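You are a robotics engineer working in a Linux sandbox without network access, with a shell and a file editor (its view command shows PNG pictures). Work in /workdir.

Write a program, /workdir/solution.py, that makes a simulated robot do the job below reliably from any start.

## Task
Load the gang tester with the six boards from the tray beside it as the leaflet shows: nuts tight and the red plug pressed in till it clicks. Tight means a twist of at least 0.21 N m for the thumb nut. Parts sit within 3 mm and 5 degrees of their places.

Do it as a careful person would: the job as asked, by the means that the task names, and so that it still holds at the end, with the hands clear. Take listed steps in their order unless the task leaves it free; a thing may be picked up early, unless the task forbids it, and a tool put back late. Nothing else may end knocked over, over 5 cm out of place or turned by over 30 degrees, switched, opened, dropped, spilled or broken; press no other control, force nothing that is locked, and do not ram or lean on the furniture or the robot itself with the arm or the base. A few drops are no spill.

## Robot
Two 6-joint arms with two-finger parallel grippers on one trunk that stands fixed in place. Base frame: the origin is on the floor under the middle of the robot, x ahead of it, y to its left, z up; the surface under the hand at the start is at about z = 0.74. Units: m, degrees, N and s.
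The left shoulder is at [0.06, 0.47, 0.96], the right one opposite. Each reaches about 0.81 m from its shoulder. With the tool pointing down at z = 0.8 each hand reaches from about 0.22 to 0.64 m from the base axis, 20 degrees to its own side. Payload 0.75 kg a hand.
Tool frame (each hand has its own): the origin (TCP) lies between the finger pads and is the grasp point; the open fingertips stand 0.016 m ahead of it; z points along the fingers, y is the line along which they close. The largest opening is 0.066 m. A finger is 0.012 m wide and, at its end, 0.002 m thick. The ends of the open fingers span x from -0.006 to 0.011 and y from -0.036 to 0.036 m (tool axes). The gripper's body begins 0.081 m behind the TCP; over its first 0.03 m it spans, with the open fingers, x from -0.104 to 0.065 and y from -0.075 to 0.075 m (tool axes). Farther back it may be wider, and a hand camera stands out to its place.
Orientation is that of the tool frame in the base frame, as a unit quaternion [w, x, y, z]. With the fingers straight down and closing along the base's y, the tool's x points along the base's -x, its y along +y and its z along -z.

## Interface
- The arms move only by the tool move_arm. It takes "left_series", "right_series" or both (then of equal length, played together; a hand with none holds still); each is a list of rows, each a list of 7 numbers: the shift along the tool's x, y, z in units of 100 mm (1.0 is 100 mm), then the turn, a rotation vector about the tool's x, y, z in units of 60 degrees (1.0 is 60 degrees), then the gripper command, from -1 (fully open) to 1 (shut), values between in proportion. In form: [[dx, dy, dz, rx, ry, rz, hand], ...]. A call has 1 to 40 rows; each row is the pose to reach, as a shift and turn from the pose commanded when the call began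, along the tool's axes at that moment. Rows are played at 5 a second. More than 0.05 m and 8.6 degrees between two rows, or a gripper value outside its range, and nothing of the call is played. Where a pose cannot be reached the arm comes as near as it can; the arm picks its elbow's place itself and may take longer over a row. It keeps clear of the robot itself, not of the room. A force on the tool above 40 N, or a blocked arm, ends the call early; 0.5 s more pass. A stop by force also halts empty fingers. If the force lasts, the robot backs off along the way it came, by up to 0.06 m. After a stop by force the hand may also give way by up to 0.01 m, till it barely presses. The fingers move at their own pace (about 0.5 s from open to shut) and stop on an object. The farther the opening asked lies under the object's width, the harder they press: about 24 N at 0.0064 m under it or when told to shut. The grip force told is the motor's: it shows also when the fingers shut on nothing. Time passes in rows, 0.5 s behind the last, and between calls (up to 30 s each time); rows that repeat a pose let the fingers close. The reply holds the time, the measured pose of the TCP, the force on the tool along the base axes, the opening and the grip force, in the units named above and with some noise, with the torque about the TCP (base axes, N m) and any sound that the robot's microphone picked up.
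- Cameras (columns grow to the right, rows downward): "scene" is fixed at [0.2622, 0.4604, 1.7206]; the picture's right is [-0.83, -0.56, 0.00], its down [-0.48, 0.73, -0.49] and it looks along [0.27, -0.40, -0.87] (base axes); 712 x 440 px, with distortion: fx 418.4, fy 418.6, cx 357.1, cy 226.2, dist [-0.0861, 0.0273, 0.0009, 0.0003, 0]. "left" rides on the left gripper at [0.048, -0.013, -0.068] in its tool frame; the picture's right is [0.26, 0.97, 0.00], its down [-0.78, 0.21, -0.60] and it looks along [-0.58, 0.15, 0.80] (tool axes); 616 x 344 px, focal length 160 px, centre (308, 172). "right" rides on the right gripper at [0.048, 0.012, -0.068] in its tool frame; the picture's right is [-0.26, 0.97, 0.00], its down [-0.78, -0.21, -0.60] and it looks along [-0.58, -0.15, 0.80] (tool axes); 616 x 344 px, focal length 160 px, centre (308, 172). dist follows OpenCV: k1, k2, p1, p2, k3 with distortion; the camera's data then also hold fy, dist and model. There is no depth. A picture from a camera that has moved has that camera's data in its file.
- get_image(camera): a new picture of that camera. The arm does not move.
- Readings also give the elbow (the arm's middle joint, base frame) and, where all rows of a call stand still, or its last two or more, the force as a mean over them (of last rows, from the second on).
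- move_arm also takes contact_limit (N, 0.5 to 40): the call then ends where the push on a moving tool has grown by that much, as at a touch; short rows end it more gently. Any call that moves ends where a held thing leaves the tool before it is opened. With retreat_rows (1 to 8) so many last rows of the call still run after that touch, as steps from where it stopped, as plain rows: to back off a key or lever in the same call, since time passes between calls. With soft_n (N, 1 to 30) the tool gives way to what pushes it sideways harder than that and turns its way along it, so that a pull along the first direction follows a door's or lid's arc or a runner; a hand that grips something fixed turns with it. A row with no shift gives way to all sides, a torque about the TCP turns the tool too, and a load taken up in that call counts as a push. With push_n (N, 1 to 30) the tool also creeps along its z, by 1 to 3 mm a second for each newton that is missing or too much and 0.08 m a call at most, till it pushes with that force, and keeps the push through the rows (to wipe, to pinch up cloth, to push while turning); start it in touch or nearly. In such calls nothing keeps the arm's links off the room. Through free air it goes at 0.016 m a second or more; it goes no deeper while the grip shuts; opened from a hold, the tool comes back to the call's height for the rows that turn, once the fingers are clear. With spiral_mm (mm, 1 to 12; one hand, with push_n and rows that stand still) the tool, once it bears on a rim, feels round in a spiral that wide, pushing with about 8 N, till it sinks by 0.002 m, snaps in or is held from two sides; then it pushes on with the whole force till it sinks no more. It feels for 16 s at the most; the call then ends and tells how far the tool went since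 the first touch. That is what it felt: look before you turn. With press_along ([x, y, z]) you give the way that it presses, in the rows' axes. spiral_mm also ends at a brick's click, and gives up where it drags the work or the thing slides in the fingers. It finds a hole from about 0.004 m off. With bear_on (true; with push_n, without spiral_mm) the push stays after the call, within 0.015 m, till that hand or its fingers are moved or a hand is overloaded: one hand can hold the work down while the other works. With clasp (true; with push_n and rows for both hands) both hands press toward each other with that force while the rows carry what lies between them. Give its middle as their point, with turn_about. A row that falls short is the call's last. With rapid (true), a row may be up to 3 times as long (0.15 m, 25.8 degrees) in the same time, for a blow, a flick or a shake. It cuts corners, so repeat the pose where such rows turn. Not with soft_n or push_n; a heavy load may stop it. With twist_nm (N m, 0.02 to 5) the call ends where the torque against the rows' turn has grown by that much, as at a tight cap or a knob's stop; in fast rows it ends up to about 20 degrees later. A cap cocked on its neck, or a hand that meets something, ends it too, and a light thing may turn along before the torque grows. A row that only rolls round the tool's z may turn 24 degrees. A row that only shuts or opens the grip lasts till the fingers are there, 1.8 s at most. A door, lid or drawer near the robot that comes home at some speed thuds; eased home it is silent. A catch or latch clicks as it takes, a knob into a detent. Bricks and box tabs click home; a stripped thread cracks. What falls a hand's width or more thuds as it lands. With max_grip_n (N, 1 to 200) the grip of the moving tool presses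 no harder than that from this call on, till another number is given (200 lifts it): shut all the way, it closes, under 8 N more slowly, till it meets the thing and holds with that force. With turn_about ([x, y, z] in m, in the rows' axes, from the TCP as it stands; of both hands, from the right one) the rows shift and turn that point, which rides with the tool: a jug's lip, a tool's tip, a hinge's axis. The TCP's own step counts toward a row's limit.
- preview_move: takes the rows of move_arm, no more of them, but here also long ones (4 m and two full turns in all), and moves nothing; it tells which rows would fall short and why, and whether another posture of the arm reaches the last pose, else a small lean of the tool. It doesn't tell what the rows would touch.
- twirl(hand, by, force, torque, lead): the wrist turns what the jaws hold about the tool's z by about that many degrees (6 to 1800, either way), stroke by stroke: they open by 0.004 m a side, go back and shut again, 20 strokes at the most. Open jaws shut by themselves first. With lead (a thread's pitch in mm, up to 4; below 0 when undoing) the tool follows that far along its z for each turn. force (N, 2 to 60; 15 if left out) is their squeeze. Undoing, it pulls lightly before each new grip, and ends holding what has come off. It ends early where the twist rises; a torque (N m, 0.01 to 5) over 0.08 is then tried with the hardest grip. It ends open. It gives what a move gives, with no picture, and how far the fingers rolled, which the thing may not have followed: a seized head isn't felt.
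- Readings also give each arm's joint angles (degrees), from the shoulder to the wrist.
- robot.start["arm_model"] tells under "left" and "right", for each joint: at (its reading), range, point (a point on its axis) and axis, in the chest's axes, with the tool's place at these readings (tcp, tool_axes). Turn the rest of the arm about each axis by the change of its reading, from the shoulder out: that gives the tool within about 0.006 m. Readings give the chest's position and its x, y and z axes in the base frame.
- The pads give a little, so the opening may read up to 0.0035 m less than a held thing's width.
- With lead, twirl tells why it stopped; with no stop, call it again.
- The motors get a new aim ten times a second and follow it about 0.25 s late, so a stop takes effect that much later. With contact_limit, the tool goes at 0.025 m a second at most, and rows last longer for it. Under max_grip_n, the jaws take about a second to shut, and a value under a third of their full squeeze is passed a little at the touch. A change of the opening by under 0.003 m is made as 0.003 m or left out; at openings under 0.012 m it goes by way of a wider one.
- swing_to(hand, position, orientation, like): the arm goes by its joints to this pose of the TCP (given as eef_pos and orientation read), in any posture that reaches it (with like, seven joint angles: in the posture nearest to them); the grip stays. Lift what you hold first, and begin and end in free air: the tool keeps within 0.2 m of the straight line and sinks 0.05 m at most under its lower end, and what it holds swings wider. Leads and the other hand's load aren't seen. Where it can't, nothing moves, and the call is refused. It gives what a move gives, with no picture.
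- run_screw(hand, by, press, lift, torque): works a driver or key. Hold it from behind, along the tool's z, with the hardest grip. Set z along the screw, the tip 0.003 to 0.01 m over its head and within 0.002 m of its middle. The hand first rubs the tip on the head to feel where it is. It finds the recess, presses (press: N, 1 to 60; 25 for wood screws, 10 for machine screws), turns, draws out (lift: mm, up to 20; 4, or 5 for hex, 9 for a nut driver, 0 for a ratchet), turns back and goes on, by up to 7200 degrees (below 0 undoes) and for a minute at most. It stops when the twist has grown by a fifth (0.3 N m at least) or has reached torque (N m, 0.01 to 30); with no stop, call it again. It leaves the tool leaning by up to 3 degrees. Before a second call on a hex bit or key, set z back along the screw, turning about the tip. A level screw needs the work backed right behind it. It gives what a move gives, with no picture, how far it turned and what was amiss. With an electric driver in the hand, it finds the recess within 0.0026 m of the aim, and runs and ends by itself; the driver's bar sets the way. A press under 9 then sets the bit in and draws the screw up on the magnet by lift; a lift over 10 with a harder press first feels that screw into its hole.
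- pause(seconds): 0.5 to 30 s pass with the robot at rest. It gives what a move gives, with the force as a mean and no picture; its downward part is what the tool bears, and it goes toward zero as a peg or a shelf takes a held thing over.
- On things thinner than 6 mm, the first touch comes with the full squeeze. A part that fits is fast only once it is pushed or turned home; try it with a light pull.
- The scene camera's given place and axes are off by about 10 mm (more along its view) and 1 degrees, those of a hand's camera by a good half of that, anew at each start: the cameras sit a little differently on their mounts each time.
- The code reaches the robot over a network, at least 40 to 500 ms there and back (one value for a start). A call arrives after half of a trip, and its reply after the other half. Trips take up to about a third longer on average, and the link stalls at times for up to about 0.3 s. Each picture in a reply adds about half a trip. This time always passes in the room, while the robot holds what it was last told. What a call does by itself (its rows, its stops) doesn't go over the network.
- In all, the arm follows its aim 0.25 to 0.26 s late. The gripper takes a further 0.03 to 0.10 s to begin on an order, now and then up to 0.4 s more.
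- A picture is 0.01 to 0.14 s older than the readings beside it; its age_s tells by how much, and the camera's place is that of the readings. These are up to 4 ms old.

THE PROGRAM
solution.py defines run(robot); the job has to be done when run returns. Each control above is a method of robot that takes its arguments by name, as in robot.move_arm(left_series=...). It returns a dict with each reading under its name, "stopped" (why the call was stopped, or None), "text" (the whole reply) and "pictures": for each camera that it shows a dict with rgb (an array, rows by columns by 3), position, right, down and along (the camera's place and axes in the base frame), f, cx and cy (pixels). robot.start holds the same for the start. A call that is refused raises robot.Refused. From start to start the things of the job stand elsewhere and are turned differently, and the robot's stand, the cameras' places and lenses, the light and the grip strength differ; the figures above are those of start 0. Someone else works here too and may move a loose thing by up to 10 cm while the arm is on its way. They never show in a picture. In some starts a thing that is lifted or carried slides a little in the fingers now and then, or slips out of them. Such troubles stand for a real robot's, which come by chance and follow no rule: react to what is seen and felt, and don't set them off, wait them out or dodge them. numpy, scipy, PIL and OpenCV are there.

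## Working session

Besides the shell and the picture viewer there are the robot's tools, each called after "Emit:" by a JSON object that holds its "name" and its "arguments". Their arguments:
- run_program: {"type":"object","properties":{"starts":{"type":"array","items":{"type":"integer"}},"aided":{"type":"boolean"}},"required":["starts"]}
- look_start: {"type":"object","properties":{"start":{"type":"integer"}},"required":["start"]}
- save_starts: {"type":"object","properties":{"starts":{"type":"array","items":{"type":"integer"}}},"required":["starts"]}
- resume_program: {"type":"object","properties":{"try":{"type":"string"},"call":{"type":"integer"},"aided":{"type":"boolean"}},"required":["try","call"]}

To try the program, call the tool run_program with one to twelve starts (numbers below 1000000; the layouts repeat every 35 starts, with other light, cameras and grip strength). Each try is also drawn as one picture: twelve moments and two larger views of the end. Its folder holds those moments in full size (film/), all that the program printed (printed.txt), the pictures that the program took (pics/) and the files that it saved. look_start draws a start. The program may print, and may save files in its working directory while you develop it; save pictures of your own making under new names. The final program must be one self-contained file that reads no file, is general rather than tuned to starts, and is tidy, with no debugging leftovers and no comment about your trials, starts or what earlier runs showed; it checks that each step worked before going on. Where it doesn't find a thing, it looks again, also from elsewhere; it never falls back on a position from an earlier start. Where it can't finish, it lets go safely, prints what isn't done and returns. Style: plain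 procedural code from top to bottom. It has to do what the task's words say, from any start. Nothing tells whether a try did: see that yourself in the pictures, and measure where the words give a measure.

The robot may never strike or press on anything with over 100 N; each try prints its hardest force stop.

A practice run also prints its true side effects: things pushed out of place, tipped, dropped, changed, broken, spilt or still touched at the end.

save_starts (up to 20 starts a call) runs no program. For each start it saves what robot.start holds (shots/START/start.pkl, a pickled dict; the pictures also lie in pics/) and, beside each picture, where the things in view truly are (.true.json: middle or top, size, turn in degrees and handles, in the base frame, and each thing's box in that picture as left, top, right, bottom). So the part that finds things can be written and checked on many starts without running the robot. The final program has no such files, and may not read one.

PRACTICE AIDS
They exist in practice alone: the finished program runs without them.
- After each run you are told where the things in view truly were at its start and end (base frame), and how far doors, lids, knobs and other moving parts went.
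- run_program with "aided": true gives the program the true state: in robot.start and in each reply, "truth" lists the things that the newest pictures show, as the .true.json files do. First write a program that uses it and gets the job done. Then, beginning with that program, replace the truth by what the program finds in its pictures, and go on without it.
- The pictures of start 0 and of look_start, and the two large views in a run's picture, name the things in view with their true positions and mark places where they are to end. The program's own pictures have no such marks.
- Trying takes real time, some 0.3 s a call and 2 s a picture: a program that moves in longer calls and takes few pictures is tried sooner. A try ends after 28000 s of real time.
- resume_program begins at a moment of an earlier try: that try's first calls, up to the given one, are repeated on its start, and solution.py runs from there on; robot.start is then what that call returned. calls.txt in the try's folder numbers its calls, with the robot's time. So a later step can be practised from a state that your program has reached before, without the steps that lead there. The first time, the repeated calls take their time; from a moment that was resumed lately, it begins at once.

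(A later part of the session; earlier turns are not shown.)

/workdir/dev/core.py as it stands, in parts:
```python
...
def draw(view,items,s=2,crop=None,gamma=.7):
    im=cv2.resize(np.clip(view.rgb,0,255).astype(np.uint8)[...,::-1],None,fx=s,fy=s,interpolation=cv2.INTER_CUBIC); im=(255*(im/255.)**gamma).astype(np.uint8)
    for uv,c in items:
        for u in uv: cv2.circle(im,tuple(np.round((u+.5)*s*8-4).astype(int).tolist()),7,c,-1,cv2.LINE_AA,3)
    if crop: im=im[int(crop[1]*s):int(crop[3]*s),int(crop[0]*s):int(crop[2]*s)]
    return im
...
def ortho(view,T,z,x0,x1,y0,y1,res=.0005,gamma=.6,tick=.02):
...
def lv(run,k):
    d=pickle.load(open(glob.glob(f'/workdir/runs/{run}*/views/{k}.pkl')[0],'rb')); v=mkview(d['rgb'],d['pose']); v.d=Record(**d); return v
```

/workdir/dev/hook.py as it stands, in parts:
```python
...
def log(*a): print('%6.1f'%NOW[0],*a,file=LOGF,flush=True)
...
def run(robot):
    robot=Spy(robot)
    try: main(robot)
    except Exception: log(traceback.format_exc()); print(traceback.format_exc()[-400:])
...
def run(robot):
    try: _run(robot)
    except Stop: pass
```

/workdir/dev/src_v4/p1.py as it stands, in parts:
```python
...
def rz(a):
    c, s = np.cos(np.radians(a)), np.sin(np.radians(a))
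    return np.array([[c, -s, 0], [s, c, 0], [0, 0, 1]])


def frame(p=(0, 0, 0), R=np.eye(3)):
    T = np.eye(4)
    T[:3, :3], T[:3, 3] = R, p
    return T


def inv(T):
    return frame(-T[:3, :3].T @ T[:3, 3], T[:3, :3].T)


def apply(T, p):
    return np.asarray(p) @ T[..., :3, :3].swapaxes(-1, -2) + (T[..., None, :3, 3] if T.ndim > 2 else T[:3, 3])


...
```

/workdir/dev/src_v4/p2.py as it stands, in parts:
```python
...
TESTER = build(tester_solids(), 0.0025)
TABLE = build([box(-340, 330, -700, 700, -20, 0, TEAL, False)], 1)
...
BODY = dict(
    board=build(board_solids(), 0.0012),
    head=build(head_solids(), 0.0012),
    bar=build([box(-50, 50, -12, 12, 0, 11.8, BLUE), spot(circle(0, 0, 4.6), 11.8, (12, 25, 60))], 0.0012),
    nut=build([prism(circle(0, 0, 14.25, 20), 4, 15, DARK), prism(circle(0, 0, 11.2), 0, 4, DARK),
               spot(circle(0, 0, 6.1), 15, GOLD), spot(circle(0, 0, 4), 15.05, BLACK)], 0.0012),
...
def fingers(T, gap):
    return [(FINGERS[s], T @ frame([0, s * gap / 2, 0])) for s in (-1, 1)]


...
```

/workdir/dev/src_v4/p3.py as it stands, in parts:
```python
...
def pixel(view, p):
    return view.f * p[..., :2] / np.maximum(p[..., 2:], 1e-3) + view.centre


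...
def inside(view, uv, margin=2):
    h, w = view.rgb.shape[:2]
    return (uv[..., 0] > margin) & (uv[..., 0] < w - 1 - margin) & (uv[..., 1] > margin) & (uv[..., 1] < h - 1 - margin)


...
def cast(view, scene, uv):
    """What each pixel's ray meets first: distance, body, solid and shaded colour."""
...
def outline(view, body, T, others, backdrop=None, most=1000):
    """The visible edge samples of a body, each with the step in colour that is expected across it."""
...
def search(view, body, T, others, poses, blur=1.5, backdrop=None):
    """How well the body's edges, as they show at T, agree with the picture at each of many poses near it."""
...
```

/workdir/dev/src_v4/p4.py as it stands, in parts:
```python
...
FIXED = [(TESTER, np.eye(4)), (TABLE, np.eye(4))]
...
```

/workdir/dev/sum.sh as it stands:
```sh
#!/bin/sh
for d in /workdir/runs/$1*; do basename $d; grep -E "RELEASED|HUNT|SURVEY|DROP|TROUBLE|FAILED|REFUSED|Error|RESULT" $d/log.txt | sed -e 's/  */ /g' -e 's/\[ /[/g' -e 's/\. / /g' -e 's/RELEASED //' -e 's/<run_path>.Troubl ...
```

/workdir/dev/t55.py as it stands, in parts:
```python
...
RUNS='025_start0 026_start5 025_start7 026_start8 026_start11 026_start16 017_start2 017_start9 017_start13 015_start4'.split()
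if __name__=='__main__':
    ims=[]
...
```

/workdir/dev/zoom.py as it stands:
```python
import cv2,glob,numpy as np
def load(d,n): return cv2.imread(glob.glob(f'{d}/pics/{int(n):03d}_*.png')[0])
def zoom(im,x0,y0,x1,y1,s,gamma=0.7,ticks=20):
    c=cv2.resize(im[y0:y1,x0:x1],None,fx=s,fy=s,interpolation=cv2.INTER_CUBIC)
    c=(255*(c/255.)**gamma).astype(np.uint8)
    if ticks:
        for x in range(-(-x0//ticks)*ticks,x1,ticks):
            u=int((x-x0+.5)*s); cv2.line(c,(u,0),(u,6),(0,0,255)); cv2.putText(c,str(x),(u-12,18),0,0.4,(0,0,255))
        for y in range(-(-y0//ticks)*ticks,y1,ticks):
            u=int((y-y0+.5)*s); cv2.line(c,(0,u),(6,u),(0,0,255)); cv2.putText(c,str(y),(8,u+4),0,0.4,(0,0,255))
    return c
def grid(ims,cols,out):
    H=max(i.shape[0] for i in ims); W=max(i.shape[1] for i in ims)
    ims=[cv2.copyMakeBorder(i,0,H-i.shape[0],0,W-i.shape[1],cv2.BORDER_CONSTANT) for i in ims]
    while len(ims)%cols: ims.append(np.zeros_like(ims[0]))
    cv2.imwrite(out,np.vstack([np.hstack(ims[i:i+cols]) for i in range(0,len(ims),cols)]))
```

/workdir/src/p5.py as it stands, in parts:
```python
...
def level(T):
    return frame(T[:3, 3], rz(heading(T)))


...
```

View /workdir/v/n.png

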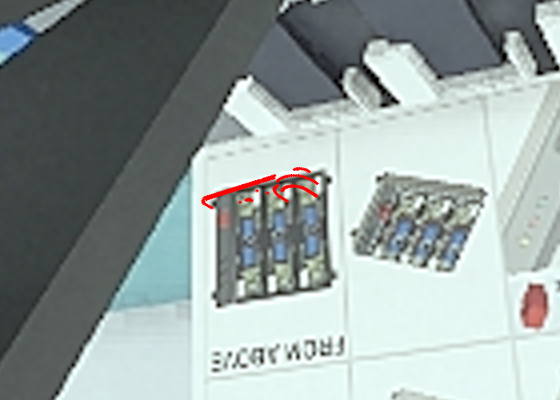

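```bash
cd /workdir; echo START10; grep -n -A14 "TROUBLE" runs/029_start10/log.txt | sed -e 's/  */ /g' | cut -c1-150 | grep -v look; echo START4; dev/sum.sh 029_start4 140 | head -24;  grep PLAN runs/029_start4/log.txt | sed -e 's/  */ /g' | head -14
```

```text
START10
39: 182.7 TROUBLE <run_path>.Trouble: a board is not where it was
40- 188.6 fingers 66 ->65.9 moved [ 0.7 0.5 -0.1] F [-2.7 -2.4 2.4]
42- 190.4 update board6 head6 bar3 nut3 plug1 new [] gone [] cpu 1.2
43- 190.4 PLAN board l c2.8 p0 from [ 48. 338. 35. -13.] to [-210. 110. 4. 90.] call 57 cpu 3.2
44- 207.3 travel r [-200. -372. 258.] err [-0.2 0. 0.6 0.2 -0.1 -0.1] q [ 16. -18. 121. -4. 62. -153.] cpu 0.3
45- 214.7 travel l [ 51. 337. 88.] err [ 1.1 -0.2 0.9 -0. -0.1 0.2] q [18. 55. 46. -3. 80. 7.] cpu 0.4
47- 214.7 update board6 head6 bar3 nut3 plug1 new [] gone [] cpu 2.0
48- 218.6 slide l by [ -0.2 -0.3 -24.9] err [ 1. 0.1 0.1 -0. -0. 0.5] F [ 3.9 -1.3 1.8]
50- 223.2 slide l by [ -1. -0.2 -18.2] err [ 0.8 -1. 1.3 -0.3 -0.2 0. ] F [ 2.5 -1.3 3. ]
51- 224.5 fingers 0 ->54.8 moved [-0. -0. -0.5] F [ 7.9 -3.3 7.8]
52- 226.4 load v12 - 0.98/407 slip [ 0. -0.6 0.4] off [ 257.9 226.2 60.8 0. -0.2 -103.1] up 61.0 Fz -4 TRUE [ 46.5 335.8 67. ] y-103 t0
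53- 232.7 travel l [-210. 114. 49.] err [ 0.3 0.6 2. 0.3 -0.1 0.1] q [ 54. 39. 84. -4. 58. 147.] cpu 0.4
START4
029_start4
 130.8 board 0.86/519 [-0.6 -1.9 -0.4 -0.1 -0.1 0 ] up -0.2 [-210.5 27.8 5 ] y0 t0
 188.0 board 0.96/422 [0.8 0.1 0.1 0.5 0.5 0.2] up 0.6 [66.5 -0.2 57 ] y-90 t0
 238.8 board 0.93/558 [-1.6 0.1 -0.8 -0.1 -0.1 0.1] up -0.7 [-211.5 29.8 5 ] y-90 t0
 287.3 board 0.93/357 [-0.2 -0.1 0.8 -0 -0.8 0.2] up 1.4 [-66.5 -0.2 57 ] y90 t0
 335.6 board 0.91/498 [0.8 -1.2 -0.1 -0.2 -0.2 -0.1] up 0.1 [-209.5 28.8 5 ] y180 t0
 372.9 board 0.96/362 [0.3 0.1 0.5 -0.3 0.4 0.1] up 0.9 [65.5 81.8 57 ] y-90 t0
 415.7 board 0.89/416 [-0.6 0.7 0.1 -0.1 -0.2 0.1] up 0.3 [-67.5 82.8 57 ] y90 t0
 446.2 TROUBLE stopped in row 11 (left hand): the held thing left the tool; the commanded pose is now the measured one
 448.8 HUNT v50 board [] cpu 0.0
 448.8 SURVEY board
 464.7 HUNT v51 board [] cpu 0.0
 482.0 HUNT v52 board [] cpu 0.0
 495.9 HUNT v53 board [] cpu 0.0
 510.4 HUNT v54 board [] cpu 0.0
 518.4 HUNT v55 board [] cpu 0.0
 538.9 HUNT v56 board [] cpu 0.0
 547.4 HUNT v57 board [] cpu 0.0
 560.0 HUNT v58 board [] cpu 0.0
 577.5 HUNT v59 board [] cpu 0.0
 586.7 HUNT v60 board [] cpu 0.0
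 586.7 SURVEY board
 598.2 HUNT v61 board [] cpu 0.0
 607.2 HUNT v62 board [] cpu 0.0
 59.4 PLAN board l c2.8 p-9 from [-42. 354. 38. -0.] to [-210. 30. 4. 90.] call 25 cpu 3.3
 130.8 PLAN board r c9.0 p45 flip from [-211. 28. 4. 90.] to [66. 0. 56. 0.] call 44 cpu 1.1
 188.0 PLAN board l c3.4 p0 from [ 61. 353. 35. -0.] to [-210. 30. 4. 0.] call 69 cpu 9.0
 238.8 PLAN board r c3.1 p-15 from [-212. 30. 3. 0.] to [-66. 0. 56. 180.] call 90 cpu 1.0
 287.3 PLAN board l c3.8 p9 flip from [-42. 280. 35. -0.] to [-210. 30. 4. -90.] call 112 cpu 2.4
 335.6 PLAN board l c3.9 p42 flip from [-209. 29. 4. -90.] to [66. 82. 56. 0.] call 134 cpu 0.4
 372.9 PLAN board l c2.8 p-9 from [-41. 427. 36. 0.] to [-66. 82. 56. 180.] call 155 cpu 0.4
 415.7 PLAN board l c3.9 p-3 from [ 63. 427. 37. -0.] to [-210. 30. 4. 90.] call 175 cpu 6.3
 586.7 PLAN board None call 222 cpu 2.8
 715.2 PLAN board l c3.9 p9 flip from [ 60. 281. 38. 0.] to [-210. 30. 4. 90.] call 254 cpu 5.0
 892.7 PLAN board r c3.1 p27 flip from [-210. 27. 4. 89.] to [ 66. -82. 56. 0.] call 306 cpu 0.4
1050.7 PLAN board r c3.2 p27 flip from [-210. 28. 4. 89.] to [ 66. -82. 56. 0.] call 351 cpu 0.6
1227.8 PLAN board r c3.5 p30 flip from [ 64. -78. 57. -1.] to [ 66. -82. 56. 0.] call 407 cpu 0.5
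1405.2 PLAN board r c3.7 p30 flip from [ 66. -79. 56. -1.] to [ 66. -82. 56. 0.] call 461 cpu 0.3
```

```bash
cd /workdir; grep -E "PLAN|RELEASED|HUNT|SURVEY|TROUBLE" runs/029_start13/log.txt | sed -e 's/  */ /g' -e 's/\[ /[/g' -e 's/\. / /g' -e 's/<run_path>.Trouble: //' -e 's/call.*//' | cut -c1-120 | awk '{c=$0; sub(/^ *[0-9.]+ /,"",c); if(!(c in s)) print; s[c]=1}' | head -75
```

```text
 58.8 PLAN board l c2.6 p-3 from [0 347 37 -1.] to [-210 30 4 90.] 
 121.5 RELEASED board 0.91/506 [-0.6 -0.7 -1.3 0.2 -0.1 0.1] up -1.2 TRUE [-210.5 29.8 5 ] y0 t0
 121.5 PLAN board r c13.3 p45 flip from [-211 29 3 90.] to [66 0 56 0.] 
 156.9 TROUBLE stopped in row 5 (right hand): the held thing left the tool; the commanded pose is now the measured one
 159.9 PLAN board r c10.2 p54 from [-212 27 4 93.] to [66 0 56 0.] 
 170.9 TROUBLE no room to take a board
 180.1 PLAN board r c17.6 p45 from [-210 28 4 94.] to [66 0 56 0.] 
 210.6 TROUBLE stopped in row 1 (right hand): the force on the tool passed its limit at 40 N (the readings are from afte
 213.7 PLAN board r c10.5 p54 from [-211 29 3 93.] to [66 0 56 0.] 
 285.2 RELEASED board 0.90/298 [0.4 -0.4 -0.3 0.2 -0.2 0.5] up -0.1 TRUE [65.5 -0.2 57 ] y-90 t0
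 285.2 PLAN board l c4.0 p-39 from [-103 348 37 -1.] to [-66 0 56 180.] 
 349.3 RELEASED board 0.99/370 [0.4 -0 0.1 0.3 0 0.3] up 0.3 TRUE [-66.5 -0.2 57 ] y90 t0
 349.3 PLAN board l c3.4 p-3 from [4 420 37 -1.] to [-210 110 4 60.] 
 384.2 RELEASED board 0.93/507 [-0.8 1.4 -0.5 0.3 0.2 0.2] up -0.2 TRUE [-210.5 110.8 5 ] y-30 t0
 384.2 PLAN board l c4.3 p42 flip from [-211 111 4 60.] to [66 82 56 0.] 
 417.1 RELEASED board 1.00/354 [0 -0.3 0.1 -0.1 0.1 -0.2] up 0.2 TRUE [65.5 81.8 57 ] y-90 t0
 417.1 PLAN board l c2.7 p-9 from [-2 272 35 -1.] to [-66 82 56 180.] 
 455.0 RELEASED board 0.92/385 [-0.5 0.6 -0 -0 0.1 -0.1] up 0.1 TRUE [-67.5 82.8 57 ] y90 t0
 455.0 PLAN board l c3.3 p-3 from [-102 420 36 -0.] to [-210 30 4 90.] 
 492.3 TROUBLE stopped in row 15 (left hand): the held thing left the tool; the commanded pose is now the measured one
 495.5 PLAN board r c3.2 p30 flip from [-216 28 4 91.] to [66 -82 56 0.] 
 551.5 RELEASED board 0.95/385 [0.7 -0.6 0.4 -0.4 -0.4 -0.2] up 0.8 TRUE [66.5 -83.2 57 ] y-90 t0
 551.5 PLAN board None 
 551.5 SURVEY board
 569.6 PLAN board l c3.6 p-3 from [-104 273 36 -1.] to [-210 30 4 0.] 
 616.4 RELEASED board 0.95/508 [-1.1 -1.3 -0.8 -0 -0.2 -0.6] up -0.6 TRUE [-211.5 28.8 5 ] y-91 t0
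 616.4 PLAN board r c2.8 p-6 from [-211 29 3 -1.] to [-66 -82 56 180.] 
 668.5 RELEASED board 0.92/448 [-0.5 -0.2 0 -0.1 -0.2 0 ] up 0.2 TRUE [-67.5 -82.2 57 ] y90 t0
 668.5 PLAN head r c2.5 p-6 from [-37 -238 1 -7.] to [-210 30 0 90.] 
 712.4 RELEASED head 0.98/637 [-1.5 0.5 0.5 -0.3 -0.5 -0.3] up 0.9 TRUE [-211.5 29.8 11 ] y0 t0
 712.4 PLAN head r c3.4 p45 flip from [-211 30 1 90.] to [33 0 58 0.] 
 755.4 RELEASED head 0.92/523 [-0.2 -0.2 0.2 1.1 0.5 0.1] up 0.8 TRUE [32.5 -0.2 69 ] y-90 t0
 755.4 PLAN head r c2.9 p-30 from [-133 -382 1 35.] to [-33 0 58 180.] 
 778.3 PLAN head r c2.7 p-30 from [-131 -380 2 40.] to [-33 0 58 180.] 
 822.4 RELEASED head 0.94/482 [0.5 -0.2 0.4 1.4 0 -0 ] up 0.9 TRUE [-33.5 -0.2 69 ] y90 t0
 822.4 PLAN head r c3.4 p9 from [-30 -306 2 -6.] to [-210 110 0 60.] 
 862.3 RELEASED head 0.96/640 [-0.8 2.1 0.3 0.2 -0.4 -0 ] up 0.5 TRUE [-211.5 111.8 11 ] y-30 t0
 862.3 PLAN head l c3.3 p36 flip from [-211 112 0 60.] to [33 82 58 0.] 
 887.6 TROUBLE stopped in row 6 (left hand): the held thing left the tool; the commanded pose is now the measured one
 890.0 PLAN head r c2.2 p-3 from [37 -236 2 7.] to [-210 -50 0 -90.] 
 937.2 RELEASED head 0.92/638 [2.4 1.1 0.9 -0.2 0.2 -0.4] up 1.1 TRUE [-207.5 -49.2 11 ] y180 t0
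 937.2 PLAN head l c3.1 p36 flip from [-208 -49 1 -90.] to [33 82 58 0.] 
 991.4 RELEASED head 0.93/517 [-0.2 -0 -0.4 -0.9 0.4 0.2] up 0.2 TRUE [32.5 81.8 69 ] y-90 t0
 991.4 PLAN head l c2.4 p6 flip from [-225 197 4 -33.] to [-210 30 0 30.] 
1002.4 TROUBLE a head is not where it was
1009.1 PLAN head r c2.5 p-6 from [-209 -302 1 -12.] to [-210 30 0 30.] 
1060.9 RELEASED head 0.98/637 [0.5 -0.7 0.4 0.1 -0.4 -0.3] up 0.6 TRUE [-209.5 28.8 11 ] y-60 t0
1060.9 PLAN head l c2.9 p-21 from [-209 29 0 30.] to [-33 82 58 180.] 
1110.9 RELEASED head 0.94/514 [0.4 0.2 -0.1 -0.3 -0.1 0 ] up 0.1 TRUE [-33.5 81.8 69 ] y90 t0
1110.9 PLAN head r c3.1 p18 flip from [-165 -219 -1 16.] to [33 -82 58 0.] 
1149.0 RELEASED head 0.89/566 [0 -0.1 0.1 0.1 0.5 0 ] up 0.4 TRUE [32.5 -82.2 69 ] y-90 t0
1149.0 PLAN head l c2.5 p3 flip from [-224 196 5 -33.] to [-210 30 0 0.] 
1168.0 PLAN head l c2.5 p6 flip from [-224 196 5 -33.] to [-210 30 0 0.] 
1184.5 PLAN head l c2.4 p6 flip from [-225 196 5 -33.] to [-210 30 0 0.] 
1201.4 PLAN head l c2.3 p6 flip from [-225 196 5 -33.] to [-210 30 0 0.] 
1230.6 PLAN head l c2.4 p6 flip from [-225 197 5 -33.] to [-210 30 0 0.] 
1247.9 PLAN head l c2.4 p3 flip from [-224 197 5 -33.] to [-210 30 0 0.] 
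1281.6 PLAN head l c2.4 p6 flip from [-224 197 5 -33.] to [-210 30 0 0.] 
1298.8 PLAN head l c2.4 p6 flip from [-224 196 5 -33.] to [-210 30 0 0.] 
```

```bash
cd /workdir/dev; cat > show.py <<'EOF'
from core import *
def show(run,k,s=1.5,crop=None):
    v=lv(run,k); d=v.d; hand=fingers(d.T,d.gap); ts=[(BODY[t[0]],t[2]) for t in d.things]
    load=[(BODY[d.load],d.T@d.held)] if d.load else []
    items=[(outline(v,TESTER,np.eye(4),hand+ts+load+[(TABLE,np.eye(4))]).uv,(0,255,0))]
    for b in load: items.append((outline(v,*b,FIXED+hand+ts).uv,(0,0,255)))
    for t,b in zip(d.things,ts):
        if t[1]=='loose' or t[0]=='tray': items.append((outline(v,*b,FIXED+hand+[o for o in ts if o is not b]).uv,(255,0,255)))
    im=draw(v,items,s,crop); cv2.putText(im,'%s v%d'%(run[4:],k),(5,15),0,.5,(0,0,255),1); return im
def sheet(ims,cols):
    while len(ims)%cols: ims.append(ims[0]*0)
    cv2.imwrite('/workdir/v/n.png',np.vstack([np.hstack(ims[i:i+cols]) for i in range(0,len(ims),cols)]))
if __name__=='__main__':
    s=float(sys.argv[1]); cols=int(sys.argv[2]); ims=[]
    for a in sys.argv[3:]:
        if '_' in a: run=a
        else: ims.append(show(run,int(a),s))
    sheet(ims,cols)
EOF
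python show.py 1.5 2 029_start3 9 10 11 13
```

```text
(no output)
```

View /workdir/v/n.png

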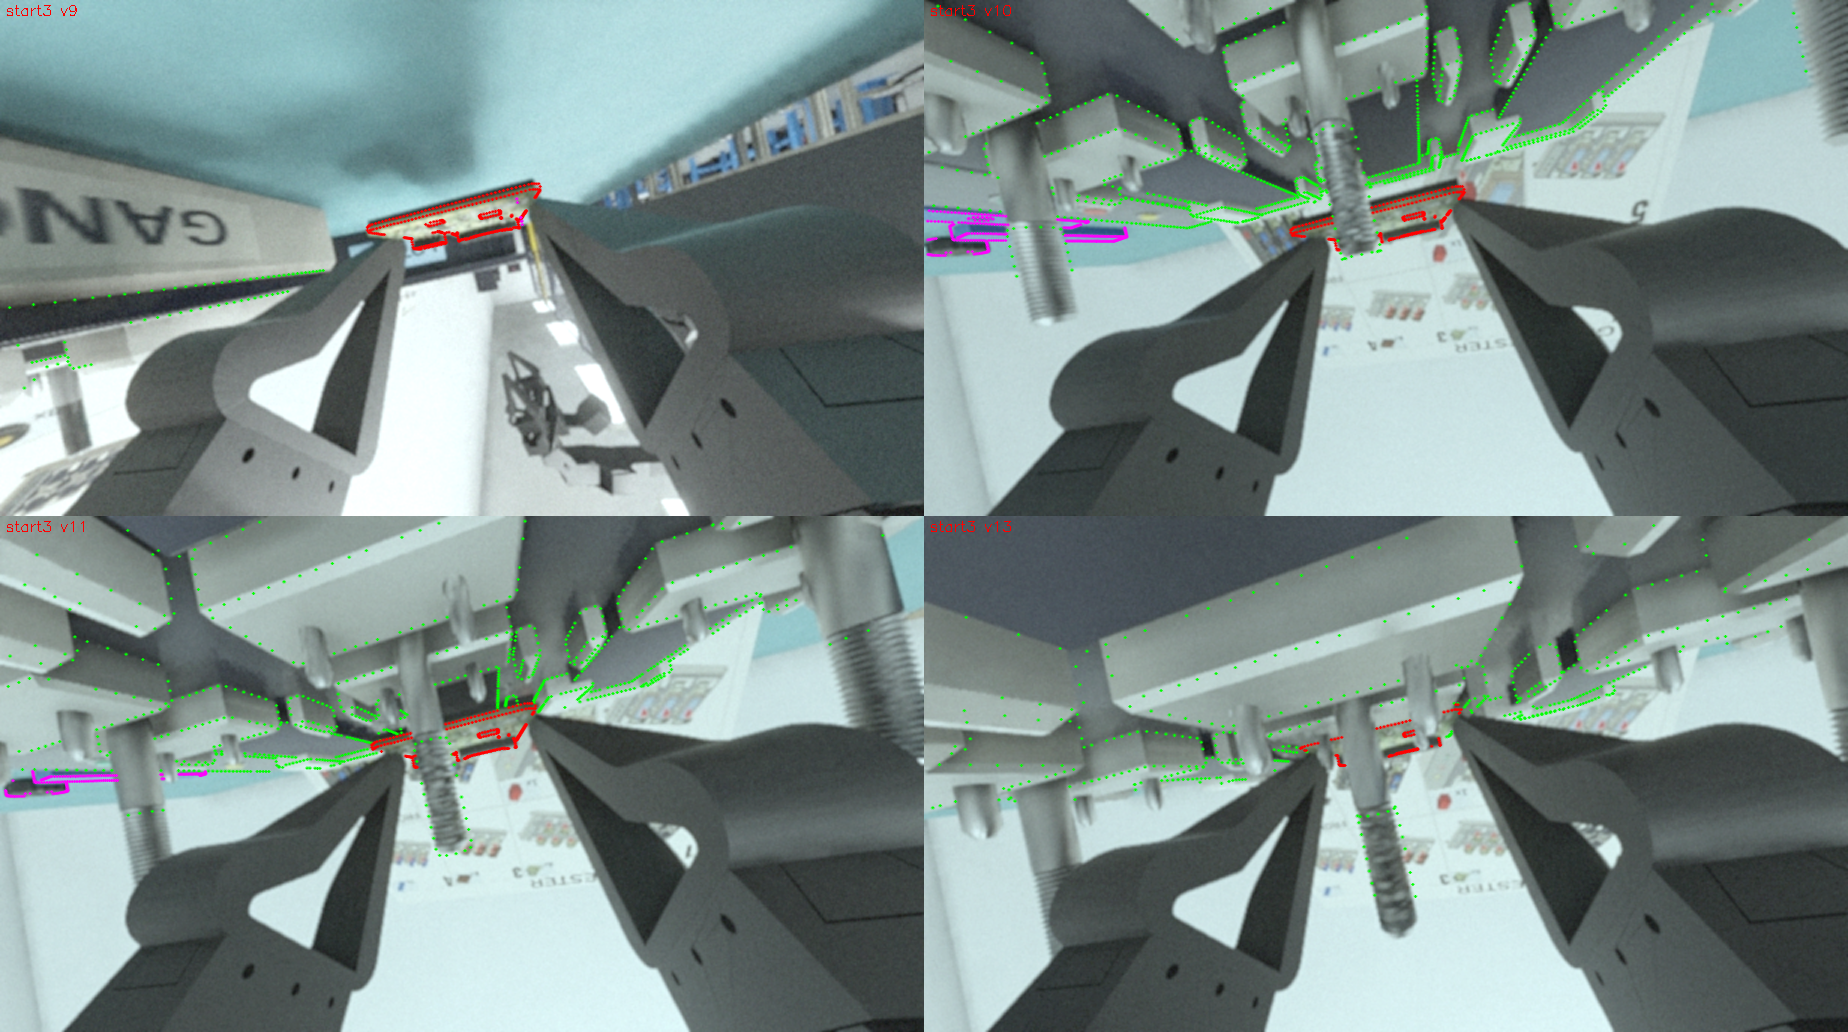

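```bash
cd /workdir; for d in runs/026* runs/029*; do echo "$(basename $d): $(awk '/STATE 1 /{exit} {print}' $d/log.txt | grep -E 'to \[66\.  0\. 56|TROUBLE| load .*TRUE \[ *[56][0-9]\.' | sed -E -e 's/.*PLAN board (.*) from.*/| \1/' -e 's/.*TROUBLE.*/T/' -e 's/.* load .*/l/' | tr '\n' ' ')"; done; grep -B12 -m1 "force on the tool" runs/029_start13/log.txt | sed -e 's/  */ /g' | cut -c1-160; cd dev; python show.py 1.2 3 029_start4 50 53 56 58 029_start13 $(grep -B2 -m1 "head is not where" ../runs/029_start13/log.txt | grep look | awk '{print $3, $3+1}')
```

```text
026_start11: | r c10.8 p57  l l l 
026_start16: | r c10.4 p51  l l l 
026_start5: | r c12.6 p57  l l l 
026_start8: | r c13.7 p57  l l l 
029_start1: | r c11.4 p57  l l l 
029_start10: | r c11.5 p45 flip T | r c11.4 p45 flip l l l 
029_start13: | r c13.3 p45 flip T | r c10.2 p54  T | r c17.6 p45  T | r c10.5 p54  l l l l l l l l l 
029_start3: | r c10.5 p54  l l l l l l T | r c10.3 p54  l l l l l l l l T | r c10.4 p54  l l l l T 
029_start4: | r c9.0 p45 flip l l l 
029_start9: 
 170.9 update board6 head6 bar3 nut3 plug1 new [] gone [] cpu 6.1
 170.9 TROUBLE <run_path>.Trouble: no room to take a board
 178.7 fingers 66 ->65.9 moved [ 0.6 0.8 -0.1] F [-1.2 -1.4 3.5]
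 180.1 look 11 call 66 True [-1.3 -0. -0.6]
 180.1 update board6 head6 bar3 nut3 plug1 new [] gone [] cpu 11.3
 180.1 PLAN board r c17.6 p45 from [-210. 28. 4. 94.] to [66. 0. 56. 0.] call 66 cpu 1.4
 195.9 travel r [-209. 9. 59.] err [ 0.8 -1.1 -0.2 -0.1 -0.2 -0.3] q [ 46. 37. 101. 76. 32. -112.] cpu 0.1
 195.9 look 12 call 69 False [0. 0. 0.]
 195.9 update board6 head6 bar3 nut3 plug1 new [] gone [] cpu 5.1
 203.1 slide r by [ -2.6 0.4 -25.1] err [ 0.7 -0.8 0. -0.1 -0.2 -0.2] F [1.4 0.5 3.2]
 203.1 look 13 call 71 False [0. 0. 0.]
 209.0 slide r by [ -0.4 0.9 -17.9] err [ 1.4 -0.1 2.6 0. -0. -0.4] F [-4.8 -8.5 9.9]
 209.8 TEXT move_arm | right joints allow a turn about the tool's z of: [290.0, -50.0] stops so far: 1, the hardest at 40 N stopped in row 1 (right hand): the f
```

View /workdir/v/n.png

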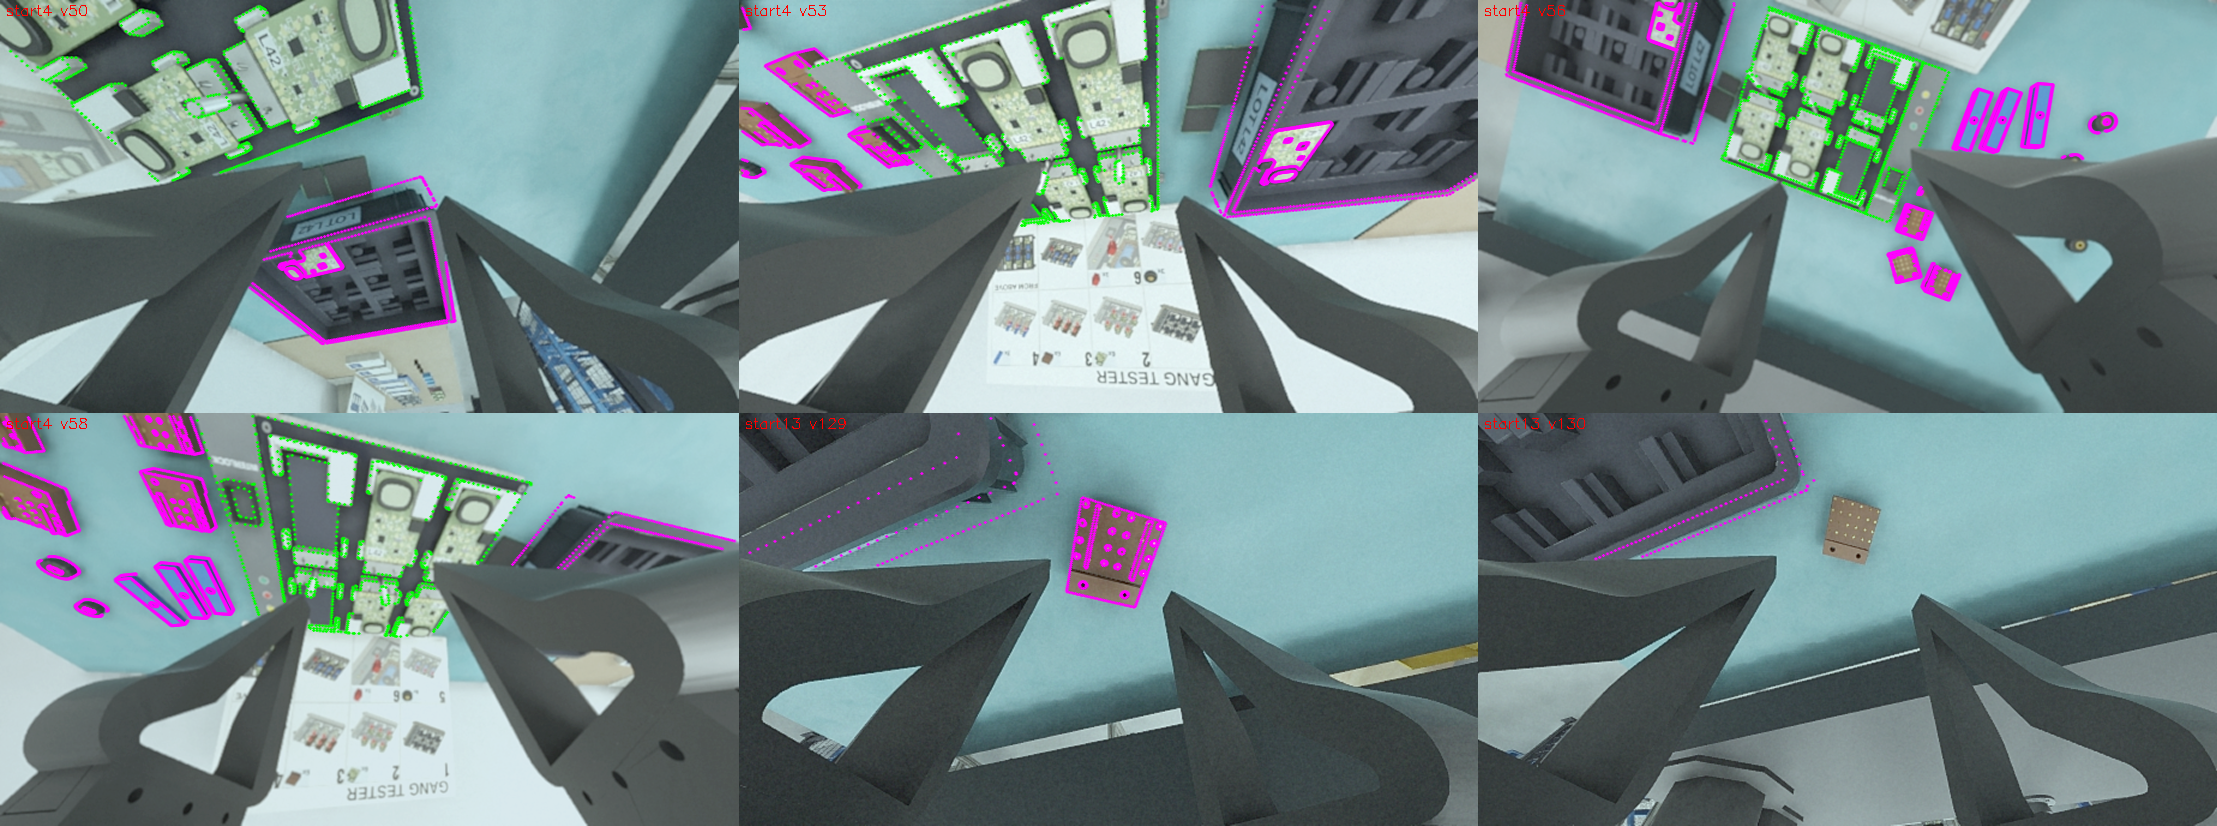

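```bash
cd /workdir; cat > dev/drops.py <<'EOF'
from core import *
import re
for f in sorted(sum([glob.glob(f'/workdir/runs/{r}*/log.txt') for r in sys.argv[1:]],[])):
    L=open(f).read().split('\n'); run=f.split('/')[-2]
    for i,l in enumerate(L):
        if 'TEXT' in l and 'left the tool' in l:
            try:
                a=[x for x in L[:i] if ' load v' in x or ' look ' in x][-1]; b=[x for x in L[i:] if ' look ' in x][0]
                ka=int(re.search(r'(?:load v|look )(\d+)',a)[1]); kb=int(re.search(r'look (\d+)',b)[1]); A=lv(run,ka).d; B=lv(run,kb).d
                kind=A.load or '?'; P=A.T@A.held; tr=B.truth; tr=tr['things'] if isinstance(tr,dict) else tr
                H=B.T@A.held
                c=min([t for t in tr if kind in t['name']],key=lambda t:np.linalg.norm(np.array(t['centre'][:2])-[.5585,-.0298]-H[:2,3]))
                pl=[x for x in L[:i] if 'PLAN' in x][-1]
                print(run,l.split()[0],'since look %.1fs'%(float(l.split()[0])-float(a.split()[0])),re.search(r'row \d+',l)[0],kind,' '.join(pl.split()[3:6]),'last seen',(P[:3,3]*1e3).round(),'hand after',(B.T[:3,3]*1e3).round(),'held tilt %.0f'%np.degrees(np.arccos(H[2,2])),'landed',((np.array(c['centre'])-[.5585,-.0298,.74])*1e3).round(),'tilt',c['tilt'],re.findall('heard: \w+',l))
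            except Exception as e: print(run,l[:8],'?',repr(e)[:60])
EOF
cd dev; python drops.py 01 02 2>/dev/null | sed -e 's/  */ /g' -e 's/\[ /[/g' -e 's/\. / /g'; grep -h "left the tool" ../runs/029_start13/log.txt | grep TEXT | head -2 | cut -c1-300
```

```text
015_start13 126.6 T ? ValueError('matmul: Input operand 1 does not have enough dim
015_start4 163.3 since look 5.0s row 13 board l c2.9 p0 last seen [62 352 64.] hand after [-157 56 131.] held tilt 1 landed [-132 185 5.] tilt 174 []
015_start9 131.1 since look 5.3s row 11 board l c2.5 p0 last seen [-131 360 65.] hand after [-206 34 127.] held tilt 0 landed [-180 78 5.] tilt 0 []
016_start9 110.5 T ? IndexError('list index out of range')
017_start9 150.7 T ? ValueError('min() iterable argument is empty')
025_start0 1064.1 since look 3.3s row 3 nut r c1.6 p-30 last seen [0 -0 98.] hand after [-7 -2 154.] held tilt 1 landed [-0 -0 103.] tilt 0 []
029_start13 156.1 T ? ValueError('matmul: Input operand 1 does not have enough dim
029_start13 491.4 since look 5.3s row 15 board l c3.3 p-3 last seen [-106 419 65.] hand after [-213 37 149.] held tilt 0 landed [-216 28 5.] tilt 0 []
029_start13 774.5 T ? ValueError('min() iterable argument is empty')
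029_start13 886.8 since look 3.9s row 6 head l c3.3 p36 last seen [-210 112 32.] hand after [-169 84 153.] held tilt 5 landed [-224 196 11.] tilt 180 []
029_start4 445.5 since look 5.5s row 11 board l c3.9 p-3 last seen [62 425 65.] hand after [-73 141 152.] held tilt 3 landed [-68 83 57.] tilt 0 []
 156.1 TEXT move_arm | right joints allow a turn about the tool's z of: [110.0, -240.0] stopped in row 5 (right hand): the held thing left the tool; the commanded pose is now the measured one
 491.4 TEXT move_arm | left joints allow a turn about the tool's z of: [320.0, -20.0] stops so far: 1, the hardest at 40 N stopped in row 15 (left hand): the held thing left the tool; the commanded pose is now the measured one
```

```bash
cd /workdir/dev; cat > t65.py <<'EOF'
from show import *
c=np.array([-.0175,.192,.005]); R=[]
for k in range(50,200):
    try: v=lv('029_start4',k)
    except: break
    p=apply(inv(v.pose),c); uv=pixel(v,p); hand=fingers(v.d.T,v.d.gap)
    pts=c+np.array([[x,y,.004] for x in(-.04,0,.04) for y in(-.025,0,.025)]); P=apply(inv(v.pose),pts); U=pixel(v,P)
    if p[2]>0 and inside(v,U).all() and (cast(v,FIXED+hand,U)[0]>np.linalg.norm(P,axis=1)).all(): R.append((p[2],k))
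print(sorted(R)[:5]); tr=lv('029_start4',sorted(R)[0][1]).d.truth; tr=tr['things'] if isinstance(tr,dict) else tr; print([t for t in tr if t['tilt']>20])
ims=[ortho(lv('029_start4',k),frame([-.0175,.192,0],rz(-8)),.009,-.06,.06,-.045,.045,.00025,.5,.01) for _,k in sorted(R)[:3]]
v=lv('029_start13',129); t=[t for t in v.d.things if t[0]=='head' and t[1]=='loose' and t[2][1,3]>.15][0]
ims.append(ortho(v,level(t[2])@frame([0,0,-t[2][2,3]]),.021,-.06,.06,-.045,.045,.00025,.6,.01))
tr=v.d.truth; tr=tr['things'] if isinstance(tr,dict) else tr; print([t for t in tr if t['tilt']>20])
a=np.hstack(ims); v=lv('029_start3',9); b=draw(v,[],6,(230,110,390,180),.6); v=lv('029_start3',10); b=np.hstack([b,draw(v,[],6,(300,110,380,180),.6)])
cv2.imwrite('../v/n.png',np.vstack([a,b[:,:a.shape[1]]]))
EOF
python t65.py
```

```text
[(np.float64(0.20760975435044215), 79), (np.float64(0.21136761978204902), 53), (np.float64(0.21322011606337385), 197), (np.float64(0.21366551411831358), 170), (np.float64(0.2204717096981224), 68)]
[{'name': 'untested board', 'centre': [0.541, 0.162, 0.745], 'size': [0.056, 0.084, 0.01], 'yaw': 82.0, 'tilt': 174, 'foot_top_z': [0.735, 0.755]}]
[{'name': 'probe head', 'centre': [0.334, 0.166, 0.751], 'size': [0.044, 0.05, 0.023], 'yaw': 57.0, 'tilt': 180, 'foot_top_z': [0.74, 0.763]}]
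```

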